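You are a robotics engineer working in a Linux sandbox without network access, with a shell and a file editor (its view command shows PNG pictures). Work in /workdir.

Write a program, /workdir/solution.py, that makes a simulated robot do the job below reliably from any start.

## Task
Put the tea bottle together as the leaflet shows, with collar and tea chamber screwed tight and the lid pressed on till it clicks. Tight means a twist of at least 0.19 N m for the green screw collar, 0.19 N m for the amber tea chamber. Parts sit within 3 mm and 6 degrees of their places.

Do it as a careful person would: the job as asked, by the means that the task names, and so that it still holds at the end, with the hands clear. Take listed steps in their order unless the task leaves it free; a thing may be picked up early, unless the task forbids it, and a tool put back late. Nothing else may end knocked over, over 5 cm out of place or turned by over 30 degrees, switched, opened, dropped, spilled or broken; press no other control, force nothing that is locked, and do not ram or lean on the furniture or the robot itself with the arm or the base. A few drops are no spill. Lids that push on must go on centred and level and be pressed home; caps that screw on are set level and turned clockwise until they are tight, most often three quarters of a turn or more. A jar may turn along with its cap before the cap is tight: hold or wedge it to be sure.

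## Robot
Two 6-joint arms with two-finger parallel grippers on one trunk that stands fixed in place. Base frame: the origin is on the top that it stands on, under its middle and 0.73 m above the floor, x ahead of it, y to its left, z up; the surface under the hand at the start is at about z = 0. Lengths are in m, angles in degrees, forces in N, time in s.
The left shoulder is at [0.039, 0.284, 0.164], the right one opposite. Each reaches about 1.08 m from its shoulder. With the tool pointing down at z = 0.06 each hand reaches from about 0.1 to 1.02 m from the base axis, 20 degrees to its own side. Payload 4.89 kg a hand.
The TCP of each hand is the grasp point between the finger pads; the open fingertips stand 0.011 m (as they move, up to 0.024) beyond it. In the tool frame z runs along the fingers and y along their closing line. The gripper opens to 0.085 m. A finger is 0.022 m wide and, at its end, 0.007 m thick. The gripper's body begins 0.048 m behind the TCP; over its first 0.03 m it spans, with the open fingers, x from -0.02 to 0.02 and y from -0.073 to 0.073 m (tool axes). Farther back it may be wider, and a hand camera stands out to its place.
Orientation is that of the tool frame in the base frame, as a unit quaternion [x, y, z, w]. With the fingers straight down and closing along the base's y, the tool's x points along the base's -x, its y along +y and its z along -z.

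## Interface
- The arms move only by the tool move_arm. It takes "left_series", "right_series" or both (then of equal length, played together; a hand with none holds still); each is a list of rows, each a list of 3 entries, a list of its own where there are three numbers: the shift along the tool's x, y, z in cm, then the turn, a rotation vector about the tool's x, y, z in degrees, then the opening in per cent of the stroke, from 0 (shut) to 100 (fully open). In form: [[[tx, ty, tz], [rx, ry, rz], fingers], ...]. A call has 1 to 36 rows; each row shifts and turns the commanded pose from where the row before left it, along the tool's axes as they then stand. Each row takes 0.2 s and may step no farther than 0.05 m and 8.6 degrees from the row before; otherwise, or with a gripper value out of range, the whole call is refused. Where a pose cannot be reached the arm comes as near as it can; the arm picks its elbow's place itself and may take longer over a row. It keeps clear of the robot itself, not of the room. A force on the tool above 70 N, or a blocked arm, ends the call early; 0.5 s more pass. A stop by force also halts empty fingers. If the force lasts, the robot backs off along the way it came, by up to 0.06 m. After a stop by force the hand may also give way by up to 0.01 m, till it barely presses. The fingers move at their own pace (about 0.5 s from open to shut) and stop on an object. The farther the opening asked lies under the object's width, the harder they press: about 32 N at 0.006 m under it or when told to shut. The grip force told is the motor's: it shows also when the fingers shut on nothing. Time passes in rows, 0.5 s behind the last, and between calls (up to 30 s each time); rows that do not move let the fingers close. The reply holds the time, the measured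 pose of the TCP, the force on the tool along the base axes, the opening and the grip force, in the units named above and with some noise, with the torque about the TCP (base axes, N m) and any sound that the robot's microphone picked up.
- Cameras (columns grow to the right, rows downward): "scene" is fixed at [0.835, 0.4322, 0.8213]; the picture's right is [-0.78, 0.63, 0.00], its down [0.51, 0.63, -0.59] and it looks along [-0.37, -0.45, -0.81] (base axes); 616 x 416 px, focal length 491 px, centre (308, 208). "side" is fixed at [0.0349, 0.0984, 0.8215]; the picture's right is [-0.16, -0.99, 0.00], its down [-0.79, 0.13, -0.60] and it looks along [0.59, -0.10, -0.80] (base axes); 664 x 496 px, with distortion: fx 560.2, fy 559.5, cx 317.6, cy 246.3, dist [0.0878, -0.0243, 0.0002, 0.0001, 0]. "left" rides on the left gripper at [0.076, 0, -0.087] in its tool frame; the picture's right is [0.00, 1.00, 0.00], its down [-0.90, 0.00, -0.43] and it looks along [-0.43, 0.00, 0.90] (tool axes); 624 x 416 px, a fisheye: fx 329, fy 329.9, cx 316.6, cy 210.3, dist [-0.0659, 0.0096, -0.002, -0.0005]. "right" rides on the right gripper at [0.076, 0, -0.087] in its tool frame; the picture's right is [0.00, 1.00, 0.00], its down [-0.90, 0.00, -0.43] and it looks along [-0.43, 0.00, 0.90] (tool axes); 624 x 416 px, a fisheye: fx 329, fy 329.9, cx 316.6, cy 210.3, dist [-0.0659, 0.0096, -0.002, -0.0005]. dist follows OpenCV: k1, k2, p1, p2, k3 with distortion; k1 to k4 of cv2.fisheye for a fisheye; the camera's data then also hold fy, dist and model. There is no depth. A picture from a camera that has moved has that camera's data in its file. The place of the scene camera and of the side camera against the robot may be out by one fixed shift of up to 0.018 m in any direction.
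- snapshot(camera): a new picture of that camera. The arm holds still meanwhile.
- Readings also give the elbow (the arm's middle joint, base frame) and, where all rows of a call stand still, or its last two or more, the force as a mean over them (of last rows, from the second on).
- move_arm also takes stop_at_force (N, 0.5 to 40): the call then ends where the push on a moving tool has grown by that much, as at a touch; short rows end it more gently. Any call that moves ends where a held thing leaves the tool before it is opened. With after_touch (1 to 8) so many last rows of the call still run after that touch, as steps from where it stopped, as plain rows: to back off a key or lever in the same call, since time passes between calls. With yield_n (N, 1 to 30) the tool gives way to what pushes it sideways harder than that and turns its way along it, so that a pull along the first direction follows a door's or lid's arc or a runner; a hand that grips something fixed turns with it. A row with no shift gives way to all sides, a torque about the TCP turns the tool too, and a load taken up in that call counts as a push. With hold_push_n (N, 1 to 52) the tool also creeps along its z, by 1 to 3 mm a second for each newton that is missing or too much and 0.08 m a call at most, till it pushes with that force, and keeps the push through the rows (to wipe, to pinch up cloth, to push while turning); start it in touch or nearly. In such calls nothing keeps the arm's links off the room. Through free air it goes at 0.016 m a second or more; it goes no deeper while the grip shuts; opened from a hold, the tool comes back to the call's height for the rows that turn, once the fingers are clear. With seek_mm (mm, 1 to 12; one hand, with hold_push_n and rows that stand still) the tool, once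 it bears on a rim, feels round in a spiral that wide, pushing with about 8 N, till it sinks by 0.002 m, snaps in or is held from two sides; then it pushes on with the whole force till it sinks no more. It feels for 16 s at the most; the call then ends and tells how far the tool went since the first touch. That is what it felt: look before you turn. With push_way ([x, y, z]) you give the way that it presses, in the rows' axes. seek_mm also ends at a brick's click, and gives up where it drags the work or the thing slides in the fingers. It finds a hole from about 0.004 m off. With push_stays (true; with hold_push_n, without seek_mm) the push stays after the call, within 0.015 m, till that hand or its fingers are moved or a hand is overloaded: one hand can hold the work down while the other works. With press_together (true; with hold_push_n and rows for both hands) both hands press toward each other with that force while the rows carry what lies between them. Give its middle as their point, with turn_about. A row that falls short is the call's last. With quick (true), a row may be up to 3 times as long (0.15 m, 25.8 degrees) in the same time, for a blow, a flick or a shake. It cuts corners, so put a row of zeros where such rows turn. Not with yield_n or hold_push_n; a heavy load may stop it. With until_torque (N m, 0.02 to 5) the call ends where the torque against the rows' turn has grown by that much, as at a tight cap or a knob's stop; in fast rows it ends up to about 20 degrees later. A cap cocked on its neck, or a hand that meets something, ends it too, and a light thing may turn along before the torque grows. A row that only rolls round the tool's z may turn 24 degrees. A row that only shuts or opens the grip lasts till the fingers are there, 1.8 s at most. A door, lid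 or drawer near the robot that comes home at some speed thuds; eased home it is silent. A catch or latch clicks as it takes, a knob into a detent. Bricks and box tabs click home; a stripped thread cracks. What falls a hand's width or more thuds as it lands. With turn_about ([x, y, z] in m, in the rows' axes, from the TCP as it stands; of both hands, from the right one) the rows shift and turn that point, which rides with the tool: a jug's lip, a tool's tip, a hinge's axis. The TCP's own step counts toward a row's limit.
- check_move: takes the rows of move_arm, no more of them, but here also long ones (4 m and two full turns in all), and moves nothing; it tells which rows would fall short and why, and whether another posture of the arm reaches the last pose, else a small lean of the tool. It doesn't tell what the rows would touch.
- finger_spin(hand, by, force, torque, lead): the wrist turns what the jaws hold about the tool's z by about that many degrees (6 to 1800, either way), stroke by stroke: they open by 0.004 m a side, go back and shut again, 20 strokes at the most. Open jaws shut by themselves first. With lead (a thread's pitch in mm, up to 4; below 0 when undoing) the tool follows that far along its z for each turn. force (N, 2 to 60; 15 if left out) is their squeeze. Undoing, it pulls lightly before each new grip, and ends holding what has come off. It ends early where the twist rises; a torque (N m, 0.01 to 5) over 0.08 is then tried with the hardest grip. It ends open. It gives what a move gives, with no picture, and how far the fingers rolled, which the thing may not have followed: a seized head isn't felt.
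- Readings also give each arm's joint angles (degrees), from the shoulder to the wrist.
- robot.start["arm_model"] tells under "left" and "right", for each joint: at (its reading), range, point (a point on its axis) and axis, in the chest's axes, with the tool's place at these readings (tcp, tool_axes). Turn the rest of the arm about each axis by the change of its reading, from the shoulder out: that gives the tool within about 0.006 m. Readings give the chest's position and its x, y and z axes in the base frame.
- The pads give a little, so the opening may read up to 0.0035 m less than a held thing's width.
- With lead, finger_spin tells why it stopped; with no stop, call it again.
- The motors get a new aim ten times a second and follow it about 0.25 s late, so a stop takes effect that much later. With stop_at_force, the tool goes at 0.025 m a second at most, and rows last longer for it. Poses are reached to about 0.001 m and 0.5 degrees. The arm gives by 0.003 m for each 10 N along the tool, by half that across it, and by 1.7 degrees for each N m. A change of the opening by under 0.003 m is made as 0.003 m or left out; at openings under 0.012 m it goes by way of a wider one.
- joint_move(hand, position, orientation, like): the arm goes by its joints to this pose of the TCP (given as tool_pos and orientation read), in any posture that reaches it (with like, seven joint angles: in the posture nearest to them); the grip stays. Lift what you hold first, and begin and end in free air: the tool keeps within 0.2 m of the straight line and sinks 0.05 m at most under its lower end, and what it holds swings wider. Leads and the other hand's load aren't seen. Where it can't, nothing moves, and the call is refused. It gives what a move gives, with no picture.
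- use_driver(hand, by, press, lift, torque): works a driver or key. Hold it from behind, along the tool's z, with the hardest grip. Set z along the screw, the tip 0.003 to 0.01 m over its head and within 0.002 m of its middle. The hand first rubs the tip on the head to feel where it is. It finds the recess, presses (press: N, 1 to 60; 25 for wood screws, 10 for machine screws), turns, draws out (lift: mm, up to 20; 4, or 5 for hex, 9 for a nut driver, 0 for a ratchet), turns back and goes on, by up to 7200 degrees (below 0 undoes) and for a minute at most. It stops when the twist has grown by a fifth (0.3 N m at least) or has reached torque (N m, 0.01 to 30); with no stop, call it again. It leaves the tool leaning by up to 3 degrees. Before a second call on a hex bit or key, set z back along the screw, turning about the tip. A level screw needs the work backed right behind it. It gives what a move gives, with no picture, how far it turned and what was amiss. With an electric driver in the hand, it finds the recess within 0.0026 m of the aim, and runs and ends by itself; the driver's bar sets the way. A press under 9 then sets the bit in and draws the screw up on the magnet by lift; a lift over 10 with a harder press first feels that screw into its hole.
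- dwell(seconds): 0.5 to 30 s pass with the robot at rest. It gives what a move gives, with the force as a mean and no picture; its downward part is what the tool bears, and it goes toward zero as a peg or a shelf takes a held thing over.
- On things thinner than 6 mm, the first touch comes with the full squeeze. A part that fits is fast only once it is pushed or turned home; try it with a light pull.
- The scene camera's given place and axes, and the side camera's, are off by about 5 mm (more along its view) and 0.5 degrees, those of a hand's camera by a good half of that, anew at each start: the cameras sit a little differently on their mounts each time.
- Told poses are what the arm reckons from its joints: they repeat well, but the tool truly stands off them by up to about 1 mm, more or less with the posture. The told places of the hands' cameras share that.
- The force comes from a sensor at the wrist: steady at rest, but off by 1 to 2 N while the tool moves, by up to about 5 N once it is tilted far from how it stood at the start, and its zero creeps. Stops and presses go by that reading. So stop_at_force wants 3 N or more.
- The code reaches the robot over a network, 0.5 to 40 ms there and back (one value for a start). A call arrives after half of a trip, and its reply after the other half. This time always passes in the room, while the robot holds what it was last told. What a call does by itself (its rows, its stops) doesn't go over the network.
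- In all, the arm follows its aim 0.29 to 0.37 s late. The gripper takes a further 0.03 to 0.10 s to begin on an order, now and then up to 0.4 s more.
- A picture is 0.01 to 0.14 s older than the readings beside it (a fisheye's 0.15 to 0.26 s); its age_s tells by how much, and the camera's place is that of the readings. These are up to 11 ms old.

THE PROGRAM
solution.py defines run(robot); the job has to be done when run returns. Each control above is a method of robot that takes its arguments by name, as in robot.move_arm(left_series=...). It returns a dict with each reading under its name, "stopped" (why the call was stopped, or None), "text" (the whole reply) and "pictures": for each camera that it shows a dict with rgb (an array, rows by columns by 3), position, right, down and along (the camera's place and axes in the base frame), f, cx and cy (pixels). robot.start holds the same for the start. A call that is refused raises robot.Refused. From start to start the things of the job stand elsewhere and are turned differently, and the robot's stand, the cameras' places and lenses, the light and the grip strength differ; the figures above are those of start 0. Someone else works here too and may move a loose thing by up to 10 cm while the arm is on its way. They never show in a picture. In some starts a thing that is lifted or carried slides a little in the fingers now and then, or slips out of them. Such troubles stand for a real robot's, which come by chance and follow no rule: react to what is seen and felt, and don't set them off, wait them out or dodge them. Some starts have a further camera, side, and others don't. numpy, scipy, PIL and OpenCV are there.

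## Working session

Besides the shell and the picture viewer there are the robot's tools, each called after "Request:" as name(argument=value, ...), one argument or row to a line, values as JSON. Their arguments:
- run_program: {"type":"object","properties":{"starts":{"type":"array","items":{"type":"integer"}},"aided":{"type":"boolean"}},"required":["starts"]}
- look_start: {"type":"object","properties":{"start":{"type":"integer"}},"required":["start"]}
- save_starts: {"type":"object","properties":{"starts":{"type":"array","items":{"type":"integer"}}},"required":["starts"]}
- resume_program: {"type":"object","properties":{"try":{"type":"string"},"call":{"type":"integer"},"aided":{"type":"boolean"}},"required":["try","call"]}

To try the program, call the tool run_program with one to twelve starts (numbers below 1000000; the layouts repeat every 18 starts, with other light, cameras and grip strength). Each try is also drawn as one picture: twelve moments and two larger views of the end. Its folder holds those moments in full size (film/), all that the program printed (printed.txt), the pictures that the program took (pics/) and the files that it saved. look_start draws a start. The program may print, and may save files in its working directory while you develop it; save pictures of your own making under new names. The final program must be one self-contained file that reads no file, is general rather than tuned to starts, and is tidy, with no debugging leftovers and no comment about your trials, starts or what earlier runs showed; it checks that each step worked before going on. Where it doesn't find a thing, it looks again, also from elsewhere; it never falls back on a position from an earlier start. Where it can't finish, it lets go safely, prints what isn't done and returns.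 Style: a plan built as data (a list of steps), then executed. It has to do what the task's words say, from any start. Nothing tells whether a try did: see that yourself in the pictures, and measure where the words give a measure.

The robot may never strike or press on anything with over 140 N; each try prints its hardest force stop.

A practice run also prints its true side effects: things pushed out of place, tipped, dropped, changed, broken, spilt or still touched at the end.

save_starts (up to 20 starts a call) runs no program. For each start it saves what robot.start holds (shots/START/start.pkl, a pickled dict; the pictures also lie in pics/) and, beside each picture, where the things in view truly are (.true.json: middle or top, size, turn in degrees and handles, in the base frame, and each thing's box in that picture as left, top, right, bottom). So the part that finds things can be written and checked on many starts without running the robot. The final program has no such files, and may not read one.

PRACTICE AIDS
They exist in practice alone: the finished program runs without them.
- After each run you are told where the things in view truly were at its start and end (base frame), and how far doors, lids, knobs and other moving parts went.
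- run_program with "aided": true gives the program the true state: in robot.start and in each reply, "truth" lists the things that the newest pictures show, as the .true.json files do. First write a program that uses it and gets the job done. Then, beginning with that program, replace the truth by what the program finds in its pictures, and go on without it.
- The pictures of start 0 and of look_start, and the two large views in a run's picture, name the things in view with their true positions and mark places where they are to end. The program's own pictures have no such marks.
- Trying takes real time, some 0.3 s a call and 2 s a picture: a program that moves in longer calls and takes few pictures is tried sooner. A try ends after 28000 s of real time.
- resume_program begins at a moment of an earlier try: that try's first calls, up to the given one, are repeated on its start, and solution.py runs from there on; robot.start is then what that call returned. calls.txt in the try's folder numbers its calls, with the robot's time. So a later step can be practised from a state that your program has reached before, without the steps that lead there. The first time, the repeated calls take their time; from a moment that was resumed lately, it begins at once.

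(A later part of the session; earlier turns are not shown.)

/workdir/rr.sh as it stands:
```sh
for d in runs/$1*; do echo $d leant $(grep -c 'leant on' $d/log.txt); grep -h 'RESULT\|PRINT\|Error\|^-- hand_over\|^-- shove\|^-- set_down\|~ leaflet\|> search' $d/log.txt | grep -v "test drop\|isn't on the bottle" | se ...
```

```bash
cd /workdir; cp good_043.py solution.py; rm -rf src_ctx9a; cp -r src src_ctx9a; sh rr.sh 046 260
```

```text
runs/046_start600 leant 0
;DROP sleeve near [0.488,0.047,0.028] 90 dist 79;sleeve t89 s.64 e0,-0,0 T 90;set_down ;sleeve t0 s.64 e-1,1,0 T 180
DROP collar lift [0.565,0.181,0.028] 0 dist 230;collar t0 s.57 e0,-0,-0 T 0
DROP collar lift [0.387,-0.171,0.026] 90 dist 164;collar t89 s.50 e-1,0,0 T 90;set_down ;collar t0 s.55 e-0,0,0 T 0
DROP disc lift [0.562,0.258,0.022] 0 dist 298;disc t5 s.44 e1,0,-1 T 0
DROP disc lift [0.544,0.229,0.022] 0 dist 265;disc t2 s.48 e0,-0,-0 T 0
DROP chamber near [0.508,-0.083,0.038] 22 dist 67;chamber t22 s.46 e-0,0,0 T 22;set_down ;chamber t0 s.52 e-0,0,0 T 0
DROP lid lift [0.407,0.235,0.015] 162 dist 267;lid t163 s.49 e0,-1,-0 T 162;hand_over ;set_down ;lid t0 s.62 e1,-0,0 T 0;the bottle is put together;

runs/046_start601 leant 0
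;DROP sleeve lift [0.174,0.249,0.035] 90 dist 211;sleeve t89 s.64 e1,0,-0 T 90;set_down ;sleeve t89 s.60 e1,0,1 T 90;set_down ;sleeve t0 s.65 e0,0,1 T 0
DROP basket lift [0.182,0.191,0.025] 85 dist 151;basket t84 s.46 e0,0,1 T 85;hand_over ;set_down ;basket t0 s.57 e0,0,1 T 0
DROP ring near [0.235,0.026,0.002] 180 dist 53;ring t0 s.63 e0,0,0 T 180;shove ring;ring t0 s.69 e-7,4,-15 T 129;shove ring;ring t2 s.66 e0,-1,-0 T 180
DROP chamber lift [0.236,-0.181,0.037] 0 dist 228;chamber t0 s.46 e-0,-1,0 T 0
DROP chamber lift [0.156,-0.179,0.033] 90 dist 222;chamber t89 s.45 e-0,-1,0 T 90;hand_over ;set_down ;chamber t0 s.46 e0,-0,0 T 0
DROP lid lift [0.239,-0.235,0.015] 0 dist 282;lid t0 s.61 e-1,-1,0 T 0
DROP lid lift [0.235,-0.235,0.015] 0 dist 282;lid t0 s.61 e-0,-1,0 T 0;the bottle is put together;

runs/046_start602 leant 0
;DROP sleeve lift [0.224,0.236,0.034] 0 dist 250;sleeve t0 s.62 e-0,0,1 T 0
DROP sleeve lift [0.176,0.233,0.034] 0 dist 247;sleeve t0 s.60 e-0,0,1 T 0
DROP ring lift [0.112,0.184,0.018] 27 dist 216;ring t28 s.65 e-0,1,1 T 27;the ring is out of reach;lay the ring on the basket; push the ring down; set the collar on the body; scre;

runs/046_start603 leant 0
body t0 s.00 e-0,-1,-0 T 0;the right hand doesn't reach
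DROP basket lift [0.18,0.19,0.025] 85 dist 219;basket t85 s.41 e1,-0,1 T 85;the basket doesn't show in the fingers;set_down ;basket t85 s.40 e1,-0,0 T 85;hand_over ;set_down ;basket t0 s.51 e1,-0,1 T 0
DROP ring lift [0.148,0.166,0.019] 30 dist 202;ring t30 s.62 e1,-0,1 T 30;the ring is out of reach;lay the ring on the basket; push the ring down; set the collar on the body; scre;

runs/046_start604 leant 0
the left camera's views of the body don't agree
DROP sleeve lift [0.414,-0.284,0.034] 0 dist 242;sleeve t0 s.63 e-1,-0,0 T 0;a part slipped out of the fingers;sleeve t0 s.61 e-1,-0,0 T 0
DROP sleeve lift [0.469,-0.253,0.034] 0 dist 202;sleeve t0 s.60 e-1,0,0 T 0
DROP ring lift [0.539,-0.221,0.019] 32 dist 179;ring t29 s.64 e-1,-0,0 T 32;the ring doesn't come off its post
DROP collar lift [0.488,0.094,0.028] 0 dist 146;collar t0 s.59 e-0,-0,0 T 0
DROP collar lift [0.469,0.092,0.028] 0 dist 144;collar t0 s.58 e-0,-0,1 T 0
DROP chamber lift [0.307,0.157,0.03] 180 dist 277;chamber t179 s.49 e0,-1,0 T 180;hand_over ;~ leaflet [0.184,-0.038,0.133] tilt 0 yaw 90.0;set_down ;chamber t0 s.52 e-0,-0,0 T 0
DROP lid near [0.526,-0.112,0.008] 180 dist 67;the fingers caught the lid askew;lid t179 s.56 e-1,-0,0 T 180;hand_over ;set_down ;lid t0 s.64 e-0,-0,0 T 0;the bottle is put together;

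runs/046_start605 leant 0
;DROP basket near [0.323,-0.02,0.019] 85 dist 111;basket t84 s.32 e0,-0,-2 T 85;set_down ;the right hand doesn't reach;basket t84 s.44 e1,-0,1 T 85;hand_over ;set_down ;basket t0 s.57 e1,-0,1 T 0
DROP ring lift [0.134,0.163,0.019] 32 dist 217;ring t31 s.67 e1,-0,1 T 32
DROP collar lift [0.107,-0.227,0.034] 157 dist 216;collar t158 s.44 e-0,-1,-0 T 157;disc t1 s.38 e-0,-0,-1 T 0;disc t151 s.40 e-35,3,2 T 0;the fingers met something on their way down to the disc;collar t177 s.46 e-0,-0,-1 T 177;hand_over ;set_down ;collar t0 s
DROP chamber lift [0.176,-0.206,0.033] 90 dist 170;chamber t90 s.42 e-0,-0,-0 T 90;hand_over ;set_down ;chamber t0 s.49 e1,-0,0 T 0
DROP lid lift [0.226,-0.227,0.015] 0 dist 187;lid t0 s.61 e0,-0,0 T 0
DROP lid lift [0.237,-0.257,0.02] 13 dist 217;lid t12 s.62 e-0,-0,0 T 13;the bottle is put together;
```

```bash
cd /workdir && ls && wc -l src/*.py && cat fin.sh b.sh rr.sh
```

```text
__pycache__
b.sh
dev
e.sh
fin.sh
good_043.py
lg.sh
pics
rr.sh
rs.py
runs
shots
sm.sh
solution.py
src
src_ctx5
src_ctx7a
src_ctx8a
src_ctx8b
src_ctx9a
start0
summ.py
v
    42 src/a_head.py
   371 src/b_see.py
   282 src/b_see_old.py
   177 src/c_hand.py
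  1039 src/d_job.py
   110 src/x1.py
    38 src/x10.py
    22 src/x11.py
    21 src/x12.py
    29 src/x13.py
    29 src/x2.py
    34 src/x3.py
    32 src/x4.py
    38 src/x5.py
    49 src/x6.py
    23 src/x7.py
    23 src/x8.py
    19 src/x9.py
   121 src/z_hook.py
  2499 total
cd /workdir; cat src/a_head.py src/b_see.py src/c_hand.py src/d_job.py > solution.py; python3 -c "import solution"; wc -l solution.py
#!/bin/bash
cd /workdir/src; cat "$@" z_hook.py > ../solution.py; python3 -m py_compile ../solution.py
for d in runs/$1*; do echo $d leant $(grep -c 'leant on' $d/log.txt); grep -h 'RESULT\|PRINT\|Error\|^-- hand_over\|^-- shove\|^-- set_down\|~ leaflet\|> search' $d/log.txt | grep -v "test drop\|isn't on the bottle" | sed -E 's/RESULT |PRINT |     > |     //; s/search ([a-z]+) \[.*\] tilt ([0-9]+)\.[0-9] sc 0(\.[0-9]+) ERR \[ *(-?[0-9]+)\.[0-9]* +(-?[0-9]+)\.[0-9]* +(-?[0-9]+)\.[0-9]* *\] ttilt/\1 t\2 s\3 e\4,\5,\6 T/; s/^[a-z ]+: //; s/ +/ /g; s/-- //; s/dropped/\nDROP/' | cut -c1-80 | uniq | tr '\n' ';' | sed 's/;;/\n/g' | cut -c1-${2:-420}; echo; done
```

```bash
cd /workdir && cat src/d_job.py
```

```text
# ---------------------------------------------------------------- the job

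@dataclass(frozen=True)
class Grip:
    """How a standing part is taken."""
    tips: float             # height of the fingertips over the part's foot
    clear: float            # opening on the way in and out
    asked: float            # opening asked for the hold
    width: float            # opening that the part leaves
    aside: float = 0.0      # distance from the part's axis, along the closing line


GRIPS = {
    SLEEVE: Grip(0.041, 0.018, 0.0, 0.005, 0.026),      # soft, so it is pinched by its wall
    BASKET: Grip(0.054, 0.050, 0.026, 0.0335),
    RING: Grip(-0.0058, 0.048, 0.0426, 0.0413),         # on its post: from outside, barely touching
    COLLAR: Grip(0.010, 0.064, 0.043, 0.051),
    DISC: Grip(0.017, 0.030, 0.0, 0.0116),
    CHAMBER: Grip(0.031, 0.064, 0.044, 0.052),
    LID: Grip(0.005, 0.066, 0.046, 0.054),
}
FLAT_RING = Grip(0.0003, 0.004, 0.0165, 0.0165)         # off its post: spread from inside
SHUT = Grip(0.0, 0.0, 0.0, 0.0)
TURNING = {                                             # how a toppled part is taken: tips is where the pads' middle goes
    SLEEVE: Grip(0.027, 0.072, 0.030, 0.030),
    BASKET: Grip(0.031, 0.050, 0.026, 0.0336),
    COLLAR: Grip(0.015, 0.066, 0.043, 0.051),
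    DISC: Grip(0.001, 0.052, 0.030, 0.0374),
    CHAMBER: Grip(0.028, 0.066, 0.044, 0.052),
    LID: Grip(0.006, 0.068, 0.046, 0.054),
}
RECEIVERS = {RING: BASKET, DISC: COLLAR, CHAMBER: COLLAR, LID: CHAMBER}
PROUD = {RING: 0.009, COLLAR: 0.008, CHAMBER: 0.008, LID: 0.0015}   # how far over its seat a part rests at first
FLOORS = (0.0, 0.007)                                   # the table and a tray
RIM = 0.015                                             # the top of a tray's rim
POST = 0.0196                                           # the shoulder of the ring's post
HIGH = 0.33                                             # over everything on the table
SURE = 0.36                                             # the rating from which a part counts as seen
TABLE = np.array([0.36, 0.0])                           # the middle of the table
TRAYS = ((SLEEVE, BASKET, RING), (DISC, COLLAR, CHAMBER))   # the parts at three corners of each tray
TRAY_PITCH, TRAY_SIZE = np.array([0.076, 0.1]), np.array([0.156, 0.196])
LOOKOUTS = (((0.29, 0.14), (0.41, 0.14)), ((0.2, 0.22), (0.52, 0.22)), ((0.35, 0.03), (0.38, 0.28)))


@dataclass
class Grasp:
    """A pose of a hand at a part."""
    grip: Grip
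    place: np.ndarray
    heading: float
    pitch: float
    cost: float = 0.0
    room: float = 0.0
    stroke: np.ndarray = field(default_factory=lambda: np.zeros(3))     # the way on from there, for a push

    def points(self):
        return self.place + hand_points(self.grip.clear) @ tool_axes(self.heading, self.pitch).T


@dataclass
class Load:
    """A part in the fingers, with its pose in the tool's frame."""
    part: Part
    grip: Grip
    pose: Pose

    @property
    def upright(self):
        """The pitch at which the hand holds it upright."""
        return np.degrees(np.arctan2(self.pose.axis[0], -self.pose.axis[2]))


def level(part, floors=FLOORS):
    return [(floor + part.height / 2, UP) for floor in floors]


def toppled(part):
    """The ways in which a part may rest after a fall: (height of its middle, axis)."""
    if part is RING:
        return level(part, (*FLOORS, POST)) + [(POST, leaning(30, heading)) for heading in range(0, 360, 30)]
    tilts = (0, 30) if part in (SLEEVE, DISC) else (0, 180) if part is BASKET else (0, 30, 150, 180)
    axes = [leaning(tilt, heading) for tilt in tilts for heading in range(0, 360, 60 if tilt % 180 else 360)]
    axes += [leaning(part.lying + propped, heading) for propped in (-18, 0, 18)
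             for heading in range(0, 180 if part is SLEEVE else 360, 20 if propped else 15)]
    return [(np.mean(FLOORS) + part.depth(axis), axis) for axis in axes]


def releases(part, upright):
    """(pitch, cost) of the ways to let go of a part that the hand holds upright at some pitch, so that it comes to rest."""
    righting = np.degrees(np.arctan2(part.tubes[0][1] / 1000, part.height / 2)) / 2
    tilts = [(share * righting, 0.01 * abs(share)) for share in (0.0, 0.5, -0.5, 1.0, -1.0)]
    pitches = [(wrap(upright + tilt), cost) for tilt, cost in tilts + [(part.lying, 0.1), (-part.lying, 0.1)]]
    return [(pitch, cost + steepness(pitch)) for pitch, cost in pitches if -55 <= pitch <= 65]


def steepness(pitch):
    return 4e-6 * (pitch - 8) ** 2


def agreed(views, part, rests, centre, reach):
    """The poses of a standing part that show in one view and are borne out by the others, each on its own."""
    found = []
    for view in views:
        for candidate in candidates([view], part, rests, centre, reach, 7):
            pose = match([view], part, candidate, coloured=True)
            if pose.score > 0.2:
                matches = [(other, match([other], part, pose, coloured=True)) for other in views]
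                second = sorted(seen.score for _, seen in matches)[-2]
                ratings = [other.rating(part, seen) for other, seen in matches if other.trace(part, pose)[3] > 0.6]
                if second > 0.25:
                    found.append(Pose(pose.middle, pose.axis, (second + sum(ratings) / max(len(ratings), 2)) / 2))
    return found


def apart(pose, others):
    """The distance from a pose to the nearest of some others."""
    return min((np.linalg.norm(pose.xy - other.xy) for other in others if other is not pose), default=np.inf)


def leaders(poses, each):
    """The poses from the best down, with only so many at each place."""
    kept = []
    for pose in sorted(poses, key=lambda pose: -pose.score):
        if sum(np.linalg.norm(pose.xy - other.xy) < 0.015 for other in kept) < each:
            kept.append(pose)
    return kept


def sightings(views, part, rests, centre, reach, others):
    """The poses at which a part, resting in any way beside or on the others, shows in several views at once."""
    def possible(pose):
        bottom = pose.middle[2] - part.depth(pose.axis)
        return -0.004 < bottom < 0.025 and apart(pose, others) > 0.025

    def refined(pose, coloured=True):
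        shares = np.array([view.trace(part, pose)[3] for view in views])
        witnesses = [view for view, share in zip(views, shares) if share >= min(0.7, np.sort(shares)[-2])]
        return match(witnesses, part, pose, ANYWAY, pose.frame().T[:2], 8, coloured)

    def polished(pose):
        """Colour tells the parts apart, but only edges tell well how one of them lies."""
        for _ in range(2):
            across, along, axis = pose.frame().T
            axes = [0.9 * axis + 0.436 * way for way in (across, along, -across, -along)]
            variants = [(pose.middle + 0.01 * step * axis, axis) for step in (-1, 0, 1)]
            variants += [(pose.middle, axis) for axis in axes]
            variants += [(np.append(pose.xy, height), UP) for height, _ in level(part)]
            poses = [refined(Pose(middle, sign * axis), part is LID) for middle, axis in variants for sign in (1, -1)]
            pose = best(filter(possible, poses))
        if part is not LID:
            pose.score *= max(view.likeness(part, pose) for view in views)
        return pose

    rough = leaders(filter(possible, candidates(views, part, rests, centre, reach, 1000)), 4)[:40]
    found = leaders(filter(possible, map(refined, rough)), 1)[:3]
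    return leaders(map(polished, found), 1)


class Job:
    def __init__(self, robot):
        self.robot = robot
        self.hands = [Hand(robot, "left"), Hand(robot, "right")]
        self.hand = self.hands[0]       # the one at work
        self.homes = {}                 # where each part was found at first
        self.trays = []                 # the middle of each tray and the directions of its sides
        self.spots = []                 # places in the trays where a part can be set down
        self.poses = {}                 # where the body and each part not yet fitted were last seen
        self.lost = set()               # parts that have left the fingers and haven't been seen since
        self.placed = set()             # parts seen to sit well on the bottle
        self.driven = set()             # parts felt to be tight or heard to click
        self.fitted = [BODY]
        self.bottle = BODY
        self.load = None                # what the hand at work carries
        self.tried = []                 # the grasps tried on the part that is next
        self.flaws = []                 # what was left undone without holding up the rest

    @property
    def axis(self):
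        return self.poses[BODY].xy

    def standing_bottle(self):
        return self.bottle, standing(self.bottle, self.axis, 0.0)

    def is_on_bottle(self, part):
        return np.linalg.norm(self.poses[part].xy - self.axis) < 0.025

    # ------------------------------------------------------------ getting about

    def park(self, hand):
        place = np.array([0.47, 0.29 * hand.sign, HIGH + 0.02])
        if np.linalg.norm(hand.pos - place) > 0.02:
            hand.rise(max(HIGH, hand.pos[2]))
            hand.move(place, hand.neutral(place), 0.0)

    def nearest_hand(self, xy):
        return min(self.hands, key=lambda hand: np.linalg.norm(hand.base - xy))

    def use(self, hand):
        """Make room for a hand."""
        for other in self.hands:
            if other is not hand:
                self.park(other)
        self.hand = hand
        return hand

    def travel(self, place, heading, pitch=0.0, hang=0.025):
        """Go to a place over the top of the bottle; hang is how far the hand or its load reaches below the TCP."""
        hand = self.hand
        if np.linalg.norm(hand.pos[:2] - place[:2]) > 0.015 or abs(hand.heading - heading) > 10:
            height = max(self.bottle.height + hang + 0.025, min(hand.pos[2], HIGH), place[2])
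            if height > hand.pos[2] + 0.003:
                hand.rise(height)
            hand.move([*place[:2], height], heading, pitch)
        hand.move(place, heading, pitch)

    def room(self, grasp, part):
        """The least gap between the hand at a part and the things round it."""
        points = grasp.points()
        things = [(other, pose) for other, pose in self.poses.items() if other not in (part, BODY)]
        if part is not RING:
            things.append((STAND, standing(STAND, self.homes[RING].xy, 0.0)))
        if not self.is_on_bottle(part):
            things.append(self.standing_bottle())
        gaps = [0.015, points[hand_points(grasp.grip.clear)[:, 2] < -0.03, 2].min() - RIM]
        gaps += [clearance(thing, pose, points) for thing, pose in things if np.linalg.norm(pose.xy - grasp.place[:2]) < 0.3]
        for centre, sides in self.trays:
            outside = (abs((points[:, :2] - centre) @ sides.T) - TRAY_SIZE / 2).max(1)
            gaps.append(np.maximum(abs(outside) - 0.003, points[:, 2] - RIM).min())
        return min(gaps)

    def fouls_bottle(self, grasp):
        return clearance(*self.standing_bottle(), grasp.points()) < 0.002

    def beyond(self, points):
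        """How far points lie outside the area of the parts; the leaflet stands somewhere out there."""
        sides = ConvexHull([pose.xy for pose in self.homes.values()]).equations
        return (points[..., :2] @ sides[:, :2].T + sides[:, 2]).max(-1)

    def overhang(self, grasp):
        points = grasp.points()
        return max(0.0, (self.beyond(points) - 0.06 - 0.4 * points[:, 2]).max())

    def dip(self, hand, grasp):
        """How deep an arm would dip into the space between the two arms in which the leaflet may stand."""
        points = hand.arm_points(grasp.place, grasp.heading, grasp.pitch)
        x, y, z = points.T
        return max(0.0, np.min([self.beyond(points) - 0.037 - 0.5 * z, 0.298 - z, 0.338 - abs(y), x - 0.092], 0).max())

    # ------------------------------------------------------------ finding

    def survey(self, parts):
        """Find all the parts from high up. They are laid out together, so a find far from the rest counts less."""
        views = []
        for lookouts in LOOKOUTS:
            views += self.overlook(lookouts)
            seen = [(part, pose) for part in parts
                    for pose in agreed(views, part, level(part, self.floors(part)[-1:]), TABLE, 0.4)]
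            found = self.poses = {}
            while seen:
                part, pose = max(seen, key=lambda find: find[1].score - np.clip(apart(find[1], found.values()), 0.09, 0.21))
                found[part] = pose
                seen = [(other, there) for other, there in seen if other is not part and apart(there, [pose]) > 0.04]
            together = all(apart(pose, found.values()) < 0.19 for pose in found.values())
            if len(found) == len(parts) and (together or lookouts is LOOKOUTS[-1]):
                return self.note_places()
        raise Trouble("not found: " + ", ".join(part.name for part in parts if part not in self.poses))

    def note_places(self):
        """Note how the parts are laid out; that also tells where their trays are."""
        self.homes, self.trays = dict(self.poses), []
        self.spots = [home.xy for part, home in self.homes.items() if part not in (BODY, RING)]
        for parts in TRAYS:
            first, corner, last = (self.homes[part].xy for part in parts)
            sides = np.array([first - corner, last - corner]) / TRAY_PITCH[:, None]
            if np.allclose(sides @ sides.T, np.eye(2), atol=0.15):
                self.trays.append(((first + last) / 2, sides / np.linalg.norm(sides, axis=1, keepdims=True)))
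                self.spots.append(first + last - corner)

    def overlook(self, lookouts):
        views = []
        for hand in self.hands:
            hand.opening = STROKE
            hand.rise(max(HIGH, hand.pos[2]))
        for hand in self.hands:
            self.use(hand)
            for x, y in lookouts:
                hand.move([x, y * hand.sign, HIGH], 180.0 - 90.0 * hand.sign, 0.0)
                views.append(hand.look())
        return views

    @staticmethod
    def floors(part):
        return {BODY: FLOORS[:1], RING: (*FLOORS, POST)}.get(part, FLOORS)

    def search(self, part, shapes=()):
        """Find a part that isn't where it was: round that place first, then all over the table."""
        forms = [(shape, level(shape, FLOORS[:1])) for shape in shapes] or [(part, toppled(part))]

        def likeliest(views, centre, reach):
            others = self.account_for(views, part)
            poses = [pose for shape, rests in forms for pose in sightings(views, shape, rests, centre, reach, others)]
            for pose in poses:      # out there, the leaflet's drawings look much like the parts
                pose.score -= 1.5 * np.clip(self.beyond(pose.xy) - 0.07, 0.0, 0.1)
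            return leaders(poses, 1)

        found, bounds = [], (0.33, 0.29) if part in (BODY, BASKET, DISC) else (0.42, 0.33)
< truncated lines 309-721 >
            error = self.spot_bottle([view], [self.bottle])
            if error is None:
                self.lost.add(BODY)
                raise Trouble("the bottle isn't where it was")
            if steady and error < 0.001 + 0.0003 * number and abs(load.upright - hand.pitch) < 2.5:
                break
            steady = error < 0.01
        else:
            raise Trouble(f"the {part.name} doesn't line up with the bottle")
        target = self.axis
        if part in RECEIVERS:
            receiver = RECEIVERS[part]
            view.screens.append(self.standing_bottle())
            target = match([view], receiver, standing(receiver, target, receiver.seat / 1000), widest=2).xy
        offset = hand.pos - (pose.middle - pose.axis * part.height / 2)
        hand.move([*(target + offset[:2]), hand.pos[2]])
        hand.move([*(target + offset[:2]), self.bottle.height + max(offset[2], tip_length(hand.width)) + 0.005])
        hand.settle(target + offset[:2])
        return offset

    def lower(self, part, offset):
        """Let a part that is lined up down onto the bottle, and let go."""
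        hand, rest = self.hand, part.seat / 1000 + PROUD.get(part, 0.0)
        tips = tip_length(hand.width)
        if part is SLEEVE:          # the inner finger has to stay over the body; the sleeve glides the rest
            blocked = hand.sink(BODY.height + tips + 0.003, 5.0)
        elif part is RING:
            spread = hand.width < 0.03
            blocked = hand.sink((self.bottle.height if spread else part.seat / 1000) + tips + 0.001, 3.0) and hand.pos[2] - offset[2] > rest + 0.005
        else:
            touched = hand.sink(rest + offset[2] - 0.005, 4.0, 0.011)
            blocked = not touched or hand.pos[2] - offset[2] > rest + (0.007 if part is DISC else 0.0047)
        if blocked:
            hand.shift(0.01 * UP)
            return False
        hand.grip(FLAT_RING.clear if part is RING and spread else GRIPS[part].clear)
        self.lose()
        hand.shift(0.015 * UP)
        return True

    def put(self, part):
        """Fetch a part and set it in its place on the bottle."""
        if BODY in self.lost:
            self.search(BODY, [self.bottle])
        self.fetch(part)
        for _ in range(3):
            if self.lower(part, self.line_up()):
                return
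        raise Trouble(f"the {part.name} doesn't go onto the bottle")

    def inspect(self, part, foot):
        """Look for a part on the bottle with its foot near a height; gives how far it is aside, over that and tilted."""
        whole = assembly([*self.fitted, replace(part, seat=1000 * foot)])
        views = self.face_bottle([whole, self.bottle], [-50.0, 50.0])
        for view in views:
            view.screens = [self.standing_bottle()]

        def fit(axis, over):
            middle = np.append(self.axis, foot + over) + axis * part.height / 2
            return match(views, part, Pose(middle, axis), ANYWAY, LEVEL, 8, coloured=part is RING)

        pose = best(fit(UP, over) for over in ((0.0,) if part is DISC else (0.0, 0.005, 0.01)))
        if pose.score < (0.4 if part is RING else 0.33) or pose.tilt > 10:
            tilts = (10, 25, 40, 55) if part is DISC else (10, 25)
            pose = best([pose] + [fit(leaning(tilt, heading), over)
                                  for tilt, heading, over in product(tilts, range(0, 360, 40), (-0.004, 0.004, 0.012))])
        if pose.score < 0.3:
            self.placed.discard(part)
            self.lost.add(part)
            raise Trouble(f"the {part.name} isn't on the bottle")
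        self.poses[part] = pose
        self.lost.discard(part)
        return np.linalg.norm(pose.xy - self.axis), pose.middle[2] - foot - part.height / 2, pose.tilt

    def in_place(self, part):
        """Whether a part sits on the bottle as it should before it is driven home."""
        last = self.poses[part]
        if np.linalg.norm(last.xy - self.axis) > (0.025 if last.score else 0.08):       # seen there, or let go there
            return False
        aside, over, tilt = self.inspect(part, part.seat / 1000 + PROUD.get(part, 0.0))
        if part is RING:
            good = aside < 0.012 and tilt < 35
        elif part is DISC:          # it tips easily in its seat, so it is laid in again a few times for a level rest
            good = aside < 0.003 and abs(over) < 0.0045 and tilt < (2.6 if len(self.tried) < 4 else 10.0)
        else:
            good = aside < 0.003 and abs(over) < 0.0045 and tilt < 6.0
        if good:
            self.tried = []
            for hand in self.hands:
                hand.balks = 0
            self.placed.add(part)
            if part not in PROUD:
                self.fit(part)
        return good

    def is_home(self, part):
        """Whether a part is down on its seat and was driven there."""
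        aside, over, tilt = self.inspect(part, part.seat / 1000)
        if part is not RING and (aside > 0.003 or tilt > 4.5):
            self.placed.discard(part)
        elif over < 0.0045 and tilt < 7.0 and (part is RING or part in self.driven):
            self.fit(part)
        return part in self.fitted

    def fit(self, part):
        del self.poses[part]
        self.fitted.append(part)
        self.bottle = assembly(self.fitted)

    def lose(self):
        """Note that the load has left the fingers where the hand is."""
        self.poses[self.load.part] = standing(self.load.part, self.hand.seen_at(self.load.pose).xy, FLOORS[1])
        self.lost.add(self.load.part)
        self.load = None

    def let_go(self):
        """Get the hand empty and clear after a mishap."""
        hand = self.hand
        if self.load and not hand.dropped:
            return self.set_down()
        if self.load:
            self.lose()
        if hand.squeeze > 5.0:
            hand.grip(hand.width + 0.012)
        hand.shift(0.04 * UP)

    def put_down_here(self):
        """The last resort for a load that can't be brought to a free place."""
        hand = self.hand
        if self.load and not hand.dropped:
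            hand.sink(0.02, 4.0)
            hand.grip(self.load.grip.clear)
            self.lose()
        self.let_go()

    def regrip(self, part, foot, turn, tips, asked):
        """Take hold of a part on the bottle afresh, with the wrist wound back; gives the height of its foot."""
        hand, width = self.hand, GRIPS[part].width
        hand.opening = GRIPS[part].clear
        heading = hand.neutral(self.axis) + turn
        above = [*self.axis, foot + max(tips + 0.012, part.height - 0.02) + tip_length(width)]
        hand.move([*self.axis, max(hand.pos[2], above[2])])
        hand.roll(hand.heading - heading)
        hand.move(above, heading, 0.0)
        pose = match([hand.look()], part, standing(part, self.axis, foot), ANYWAY, widest=8)
        if pose.score < 0.25:
            raise Trouble(f"the {part.name} doesn't show on the bottle")
        self.poses[BODY] = standing(BODY, pose.xy, 0.0)
        hand.settle(pose.xy, 0.0005)
        hand.sink(foot + tips + tip_length(width), 6.0)
        hand.grip(asked)
        return pose.middle[2] - part.height / 2

    def screw(self, part):
        """Run a part down its thread, then tighten it with the bottle pressed onto the table so that it can't turn along."""
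        hand, grip, seat = self.hand, GRIPS[part], part.seat / 1000
        foot, torque = seat + PROUD[part], 0.12
        for _ in range(6):
            foot = self.regrip(part, foot, 155.0, grip.tips, grip.asked)
            begin = hand.pos[2]
            hand.roll(310.0, 12.0, hold_push_n=14.0, until_torque=torque)
            snug = "torque" in (hand.stopped or "")
            foot = max(seat, foot + hand.pos[2] - begin)
            self.poses[BODY] = standing(BODY, hand.pos[:2], 0.0)
            hand.grip(grip.clear)
            hand.shift(0.012 * UP)
            if snug and foot < seat + 0.0025:
                break
            torque += 0.03 * snug
        shoulder = part.tubes[0][3] / 1000 + (0.002 if part is COLLAR else 0.0)
        self.regrip(part, seat, 60.0, shoulder + 0.001, 0.03)
        hand.push(36.0, 10)
        hand.roll(70.0, 2.0, hold_push_n=36.0, until_torque=0.36)
        if "torque" in (hand.stopped or ""):
            self.driven.add(part)
        hand.grip(grip.clear)
        hand.shift(0.02 * UP)

    def ease_down(self, part):
        """Push the ring down the basket's neck with the fingertips, from two sides; if it hangs askew, gather it first."""
        hand, pose, seat = self.hand, self.poses[part], part.seat / 1000
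        above = self.bottle.height + 0.035
        askew = np.linalg.norm(pose.xy - self.axis) > 0.0015 or pose.tilt > 15
        for gather, turn in [(True, 45.0), (True, -45.0)] * bool(askew) + [(False, -45.0), (False, 45.0)]:
            hand.opening = 0.068 if gather else 0.0362
            hand.move([*self.axis, above], hand.neutral(self.axis) + turn)
            hand.settle(self.axis, 0.0005)
            if gather:
                hand.sink(seat + 0.002 + tip_length(0.042), 4.0)
                hand.grip(0.0425)
                hand.grip(0.055)
            else:
                hand.sink(seat + part.height + tip_length(hand.opening) - 0.007, 15.0)
            with suppress(Trouble):     # fingers wedged in the ring feel its going as a slip
                hand.rise(above)
            hand.rise(above)

    def knob_offset(self):
        """How far the disc's knob stands off the bottle's axis, seen from straight above through the chamber."""
        hand = self.hand
        for turn in (0.0, 60.0, -60.0):
            hand.opening, heading = STROKE, hand.neutral(self.axis) + turn
            self.travel([*(self.axis - 0.07 * unit(heading)), self.bottle.height + 0.04], heading, hang=0.015)
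            views = [hand.look()]
            rim = match(views, CHAMBER, standing(CHAMBER, self.axis, CHAMBER.seat / 1000), widest=8)
            knob = best(match(views, KNOB, standing(KNOB, rim.xy + 0.002 * unit(way), KNOB.seat / 1000))
                        for way in range(0, 360, 90))
            if rim.score > 0.28 and knob.score > 0.35:
                self.poses[BODY] = standing(BODY, rim.xy, 0.0)
                return knob.xy - rim.xy
            self.face_bottle([self.bottle], [turn])
        raise Trouble("the disc's knob doesn't show")

    def straighten(self, part):
        """The loose disc may have tipped in its seat: one slanted finger pushes its knob back and a little upward."""
        for allowed, rise in zip(np.linspace(0.001, 0.002, 10), cycle((0.002, 0.006))):
            offset = self.knob_offset()
            if np.linalg.norm(offset) < allowed:
                return
            lean = bearing(offset)
            hand = self.nearest_hand(self.axis - 0.15 * unit(lean))
            if hand is not self.hand:
                self.use(hand)
                continue
            neutral, outward = hand.neutral(self.axis), np.append(unit(lean), 0.0)
            side = 1 if abs(wrap(lean + 90.0 - neutral)) < 90 else -1
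            heading, bank = neutral + wrap(lean + 90.0 * side - neutral), 20.0 * side
            pad, axes = np.array([0.0, side * STROKE / 2, tip_length(STROKE) - 0.0025]), tool_axes(heading, 0.0, bank)
            goal = np.append(self.axis, KNOB.seat / 1000 + KNOB.height) + (KNOB.radius - 0.001) * outward - axes @ pad
            beside = goal + 0.006 * outward - rise * UP
            above = beside - 0.05 * axes[:, 2]
            entry = above + (axes - tool_axes(heading)) @ pad + 0.01 * UP
            self.travel(entry, heading)
            hand.move(above, bank=bank)
            if not hand.feel(beside - hand.pos, 3.0):
                hand.feel(goal - hand.pos, 3.0)
                hand.feel(0.004 * outward, 3.0)
            hand.move(above, bank=bank, pace=0.015)
            hand.move(entry)
        self.flaws.append(f"level the {part.name}")

    def press(self, part):
        """Press the lid in its middle until it clicks."""
        hand, top = self.hand, part.seat / 1000 + PROUD[part] + part.height
        hand.opening = 0.0
        hand.move([*self.axis, top + 0.045])
        hand.grip(0.0)
        hand.move([*self.axis, top + tip_length(0.0) + 0.006])
        hand.settle(self.axis, 0.0006)
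        hand.sink(top + tip_length(0.0) - 0.004, 4.0, 0.01)
        for force in (20.0, 32.0, 42.0, 52.0):
            hand.push(force)
            if "snap" in hand.text or "click" in hand.text:
                self.driven.add(part)
                break
        hand.shift(0.03 * UP)


@dataclass(frozen=True)
class Step:
    title: str
    action: str             # the job's method that does it
    subject: object
    check: str = ""         # the job's method that looks whether it worked, unless the action sees that itself


PLAN = [
    Step("find the parts", "survey", PARTS),
    Step("calibrate the left camera", "calibrate", "left"),
    Step("calibrate the right camera", "calibrate", "right"),
    Step("slide the sleeve onto the body", "put", SLEEVE, "in_place"),
    Step("hang the basket in the body", "put", BASKET, "in_place"),
    Step("lay the ring on the basket", "put", RING, "in_place"),
    Step("push the ring down", "ease_down", RING, "is_home"),
    Step("set the collar on the body", "put", COLLAR, "in_place"),
    Step("screw the collar tight", "screw", COLLAR, "is_home"),
    Step("lay the disc in the collar", "put", DISC, "in_place"),
    Step("set the chamber on the collar", "put", CHAMBER, "in_place"),
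    Step("screw the chamber tight", "screw", CHAMBER, "is_home"),
    Step("see that the disc is still level", "straighten", DISC),
    Step("set the lid on the chamber", "put", LID, "in_place"),
    Step("press the lid home", "press", LID, "is_home"),
]
ATTEMPTS = 8


def attempt(job, step, method):
    """Call one of a step's methods; after a mishap the hand lets go and backs away."""
    try:
        return getattr(job, method)(step.subject) in (None, True)
    except Exception as trouble:
        print(f"{step.title}: {trouble}")
    for way_out in (job.let_go, job.let_go, job.put_down_here, job.let_go):
        with suppress(Exception):
            way_out()
            break
    return False


def perform(job, step):
    worked = attempt(job, step, step.action)
    return attempt(job, step, step.check) if step.check else worked


def run(robot):
    job, index, attempts = Job(robot), 0, [0] * len(PLAN)
    while index < len(PLAN) and attempts[index] < ATTEMPTS:
        step = PLAN[index]
        attempts[index] += 1
        if perform(job, step):
            index += 1
        elif step.check == "is_home" and step.subject not in job.placed:
            index -= 1
    for hand in job.hands:
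        with suppress(Trouble, robot.Refused):
            job.park(hand)
    left = job.flaws + [step.title for step in PLAN[index:]]
    print("not done: " + "; ".join(left) if left else "the bottle is put together")
```

```bash
cd /workdir && sed -n 295,520p src/d_job.py
```

```text
        return {BODY: FLOORS[:1], RING: (*FLOORS, POST)}.get(part, FLOORS)

    def search(self, part, shapes=()):
        """Find a part that isn't where it was: round that place first, then all over the table."""
        forms = [(shape, level(shape, FLOORS[:1])) for shape in shapes] or [(part, toppled(part))]

        def likeliest(views, centre, reach):
            others = self.account_for(views, part)
            poses = [pose for shape, rests in forms for pose in sightings(views, shape, rests, centre, reach, others)]
            for pose in poses:      # out there, the leaflet's drawings look much like the parts
                pose.score -= 1.5 * np.clip(self.beyond(pose.xy) - 0.07, 0.0, 0.1)
            return leaders(poses, 1)

        found, bounds = [], (0.33, 0.29) if part in (BODY, BASKET, DISC) else (0.42, 0.33)
        for lookouts, enough in zip((None, *LOOKOUTS), np.linspace(*bounds, 4)):
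            centre, reach = (TABLE, 0.45) if lookouts else (self.poses[part].xy, 0.16)
            for hint in likeliest(self.overlook(lookouts) if lookouts else self.circle(centre, 0.25), centre, reach)[:3]:
                if hint.score > max(0.15, 0.9 * best(found).score):
                    found += likeliest(self.circle(hint.xy, 0.15), hint.xy, 0.05)
            pose = best(found)
            if pose.score > enough:
                if part in (SLEEVE, RING) and pose.tilt > 90:       # these are the same either way up
                    pose.axis = -pose.axis
                self.poses[part] = standing(BODY, pose.xy, 0.0) if part is BODY else pose
                self.lost.discard(part)
                return
        raise Trouble(f"the {part.name} is nowhere to be seen")

    def account_for(self, views, sought):
        """Set aside what some views show of the other parts; gives the poses of those that are there."""
        there = []
        for view in views:
            view.screens = [] if sought is BODY else [self.standing_bottle()]
        for part, pose in self.poses.items():
            witnesses = [view for view in views if view.trace(part, pose)[3] > 0.6]
            if witnesses and part not in (sought, BODY, *self.lost):
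                seen = match(witnesses, part, pose, widest=8)
                if seen.score > 0.28:
                    there.append(seen)
                    for view in views:
                        view.blank(part, match([view], part, seen, widest=2))
        return there

    def circle(self, centre, height):
        """Views of a place from three sides, from a height or as much higher as the things round it ask."""
        turns = np.array([-120.0, 0.0, 120.0])
        hand = self.use(self.nearest_hand(centre))
        hand.opening = STROKE
        for share in (0.0, 0.15, 0.3, 0.5, 0.75):
            xy = centre + max(share, 1 - 0.3 / np.linalg.norm(TABLE - centre)) * (TABLE - centre)
            near = BODY in self.lost or np.linalg.norm(xy - self.axis) < 0.12
            place = np.append(xy, max(height, near * (self.bottle.height + 0.05), min(HIGH, 0.1 + 2.5 * self.beyond(xy))))
            if hand.reaches([(place, heading, 0.0) for heading in hand.neutral(xy) + turns]):
                break
        views = []
        for heading in hand.neutral(xy) + turns:
            (hand.move if views else self.travel)(place, heading, 0.0)
            views.append(hand.look())
        return views

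    def spot(self, views, part, guess):
        """A loose part's pose in the last of some views, or None; its score tells how well the others bear it out."""
        for view in views:
            view.screens = [self.standing_bottle()]
        close = views[-1:]
        for reach in (0.0, 0.12):
            poses = [match(close, part, pose, ANYWAY)
                     for pose in candidates(close, part, [(guess.middle[2], guess.axis)], guess.xy, reach, 4)]
            pose = best(match(close, part, pose, ANYWAY, pose.frame().T[:2], coloured=reach > 0) for pose in poses)
            if pose.score > (0.5 if part is RING else SURE):
                break
        else:
            return None
        sight = pose.middle - close[0].eye
        places = [pose.middle + sight * (height - pose.middle[2]) / sight[2] for height, _ in level(part, self.floors(part))]
        flat = best(match(views, part, Pose(place)) for place in places)
        free = best(match(views, part, Pose(place, pose.axis), ANYWAY, pose.frame().T[:2]) for place in [pose.middle, *places])
        both = flat if free.tilt < 12 and flat.score > 0.85 * free.score else free
        both.score = min(view.rating(part, both) for view in views)
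        return both if both.score > 0.27 else replace(pose, score=0.0)

    def spot_bottle(self, views, shapes):
        """Put the bottle's place right from some views; tells how far it was out, or None if it doesn't show."""
        guess = self.axis
        for reach in (0.0, 0.12):
            pose = best(match(views, shape, pose) for shape in shapes for pose in [standing(shape, guess, 0.0)]
                        + candidates(views[:1], shape, level(shape, FLOORS[:1]), guess, reach, 3))
            if pose.score > 0.28:
                self.poses[BODY] = Pose(np.append(pose.xy, BODY.height / 2), score=pose.score)
                return np.linalg.norm(pose.xy - guess)
        return None

    def face_bottle(self, shapes, turns):
        """Close views from some sides of the bottle, which has one of some shapes."""
        hand = self.hand
        hand.opening = STROKE
        for _ in range(4):
            views = []
            for heading in hand.neutral(self.axis) + np.array(turns):
                place = [*(self.axis + 0.02 * unit(heading)), max(shape.height for shape in shapes) + 0.045]
                (hand.move if views else self.travel)(place, heading, 0.0)
                views.append(hand.look())
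            error = self.spot_bottle(views, shapes)
            if error is None:
                self.search(BODY, shapes)
            elif error < 0.008:
                return views
        raise Trouble("the bottle doesn't show clearly")

    def calibrate(self, side):
        """Learn how a hand's camera sits on its mount, by looking at the body from several sides."""
        hand = self.use(self.hands[side == "right"])
        self.face_bottle([BODY], [-120.0])
        views = []
        for turn, back, height in ((-120, 0.0, 0.17), (0, 0.06, 0.19), (120, 0.0, 0.17), (60, -0.03, 0.28)):
            heading = hand.neutral(self.axis) + turn
            hand.move([*(self.axis - back * unit(heading)), height], heading)
            views.append(hand.look())

        def body_places():
            return np.array([best(match([view], BODY, pose) for pose in candidates(
                [view], BODY, level(BODY, FLOORS[:1]), self.axis, 0.0, 1)).xy for view in views])

        # a camera that sits off its told place shows the body off by a step that turns with the tool
        terms = np.vstack([np.hstack([np.eye(2), view.tool_rot[:2, :2]]) for view in views])
        place, step = np.linalg.lstsq(terms, body_places().ravel())[0].reshape(2, 2)
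        mount = hand.mount - np.append(views[0].axes.T @ views[0].tool_rot[:, :2] @ step, np.zeros(3))
        for view in views:
            view.remount(mount)
        poses = {part: Pose(pose.middle.copy()) for part, pose in self.poses.items()} | {BODY: standing(BODY, place, 0.0)}
        shown = [(view, part) for view in views for part, pose in poses.items()
                 if part is BODY or view.trace(part, pose)[3] > 0.8 and match([view], part, pose).score > SURE]
        mount = calibrate(shown, poses, mount)
        if np.linalg.norm(body_places() - poses[BODY].xy, axis=1).max() > 0.001:
            raise Trouble(f"the {side} camera's views of the body don't agree")
        hand.mount = mount
        self.poses.update(poses)

    # ------------------------------------------------------------ taking

    def grip_for(self, part):
        pose = self.poses[part]
        return FLAT_RING if part is RING and pose.middle[2] < POST - 0.004 and pose.tilt < 10 else GRIPS[part]

    def grasp_at(self, part, heading, pitch, cost=0.0):
        """The grasp of a part that stands or only leans."""
        pose, grip = self.poses[part], self.grip_for(part)
        axes = tool_axes(heading, pitch)
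        tips = pose.middle + pose.axis * (grip.tips - part.height / 2) + axes[:, 1] * grip.aside
        return Grasp(grip, tips - axes[:, 2] * tip_length(grip.width), heading, pitch, cost)

    def choose(self, part, grasps, hands=None):
        """Of some grasps, the one that has room, costs least and is within reach; its hand is then at work."""
        if not grasps:
            raise Trouble(f"there is no way to take the {part.name}")
        for grasp in grasps:
            grasp.room = self.room(grasp, part)
            grasp.cost += 10 * max(0.003 - grasp.room, 0.0) - grasp.room + 20 * self.overhang(grasp) ** 2
            grasp.cost += 0.1 * (self.fouls_bottle(grasp) and not self.is_on_bottle(part))
            for tried in self.tried:
                turn, swing = grasp.heading - tried.heading, grasp.pitch - tried.pitch
                grasp.cost += 0.004 * (abs(wrap(2 * turn)) < 50) + 0.008 * (abs(wrap(turn)) < 25 and abs(swing) < 5)
        xy = grasps[0].place[:2]
        for hand in hands or sorted(self.hands, key=lambda hand: hand.balks // 2 + np.linalg.norm(hand.base - xy)):
            self.use(hand)
            fit = []
            for grasp in grasps:
                turn = wrap(grasp.heading - hand.neutral(grasp.place))
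                if abs(turn) < 165 and hand.arm_points(grasp.place, grasp.heading, grasp.pitch)[-1, 2] > 0.125:
                    fit.append(replace(grasp, heading=hand.neutral(grasp.place) + turn,
                                       cost=grasp.cost + 2e-5 * abs(turn) + 4 * self.dip(hand, grasp)))
            for grasp in sorted(fit, key=lambda grasp: grasp.cost)[:80]:
                steps = (0.15 * UP, 0.05 * UP, 0.0, grasp.stroke, grasp.stroke + 0.15 * UP)
                if hand.reaches([(grasp.place + step, grasp.heading, grasp.pitch) for step in steps]):
                    return grasp
        raise Trouble(f"the {part.name} is out of reach")

    def choose_grasp(self, part):
        pose = self.poses[part]
        if self.grip_for(part) is FLAT_RING:
            ways = [(heading, 0.0) for heading in range(0, 360, 15)]
        elif pose.tilt > 3:
            ways = [(pose.lean + 90.0 * (1 + side), side * share * min(pose.tilt, 30.0), 0.01 * (1 - share))
                    for side, share in product((-1, 1), (1.0, 0.5))]
        else:
            pitches = (0.0, 14.0, 24.0) if part is DISC else (0.0, 10.0)
            ways = [(heading, pitch, 1e-4 * pitch) for heading in range(0, 360, 15) for pitch in pitches]
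        return self.choose(part, [self.grasp_at(part, *way) for way in ways])

    def fetch(self, part):
        """Take a part by its top; one that has toppled or is hemmed in is put right first."""
        for _ in range(12):
            if self.load:
                return
            if part in self.lost:
                self.search(part)
            if self.is_on_bottle(part):
                self.take(part, self.choose_grasp(part))
                continue
            grasp = self.choose_grasp(part) if self.poses[part].tilt < {RING: 91, DISC: 60}.get(part, 25) else None
            if grasp is None or grasp.room < 0.0 and part not in (RING, DISC):
                self.stand_up(part)
            elif self.has_room(part, grasp) and self.approach(part, grasp):
                self.take(part, self.grasp_at(part, grasp.heading, grasp.pitch))
        raise Trouble(f"no steady sight of the {part.name}")

    def has_room(self, part, grasp):
        """Whether a grasp can be made now; if not, the part is pushed off the bottle or a neighbour is moved away."""
        if self.fouls_bottle(grasp):
            self.shove(part)
            return False
        if part in (RING, DISC) or self.poses[part].tilt > 25:
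            for other, there in self.poses.items():
                if other not in (part, BODY, RING) and there.tilt < 25 and clearance(other, there, grasp.points()) < 0:
                    self.fetch(other)
                    self.set_down()
                    self.search(other)
                    return False
        return True

    def approach(self, part, grasp):
        """Come down over a part with two looks; tells whether they agree that it is still where it was."""
        pose, views = self.poses[part], []
        self.hand.opening = max(0.055, grasp.grip.clear)
        self.tried.append(grasp)
        for over in (0.13, 0.045):
```

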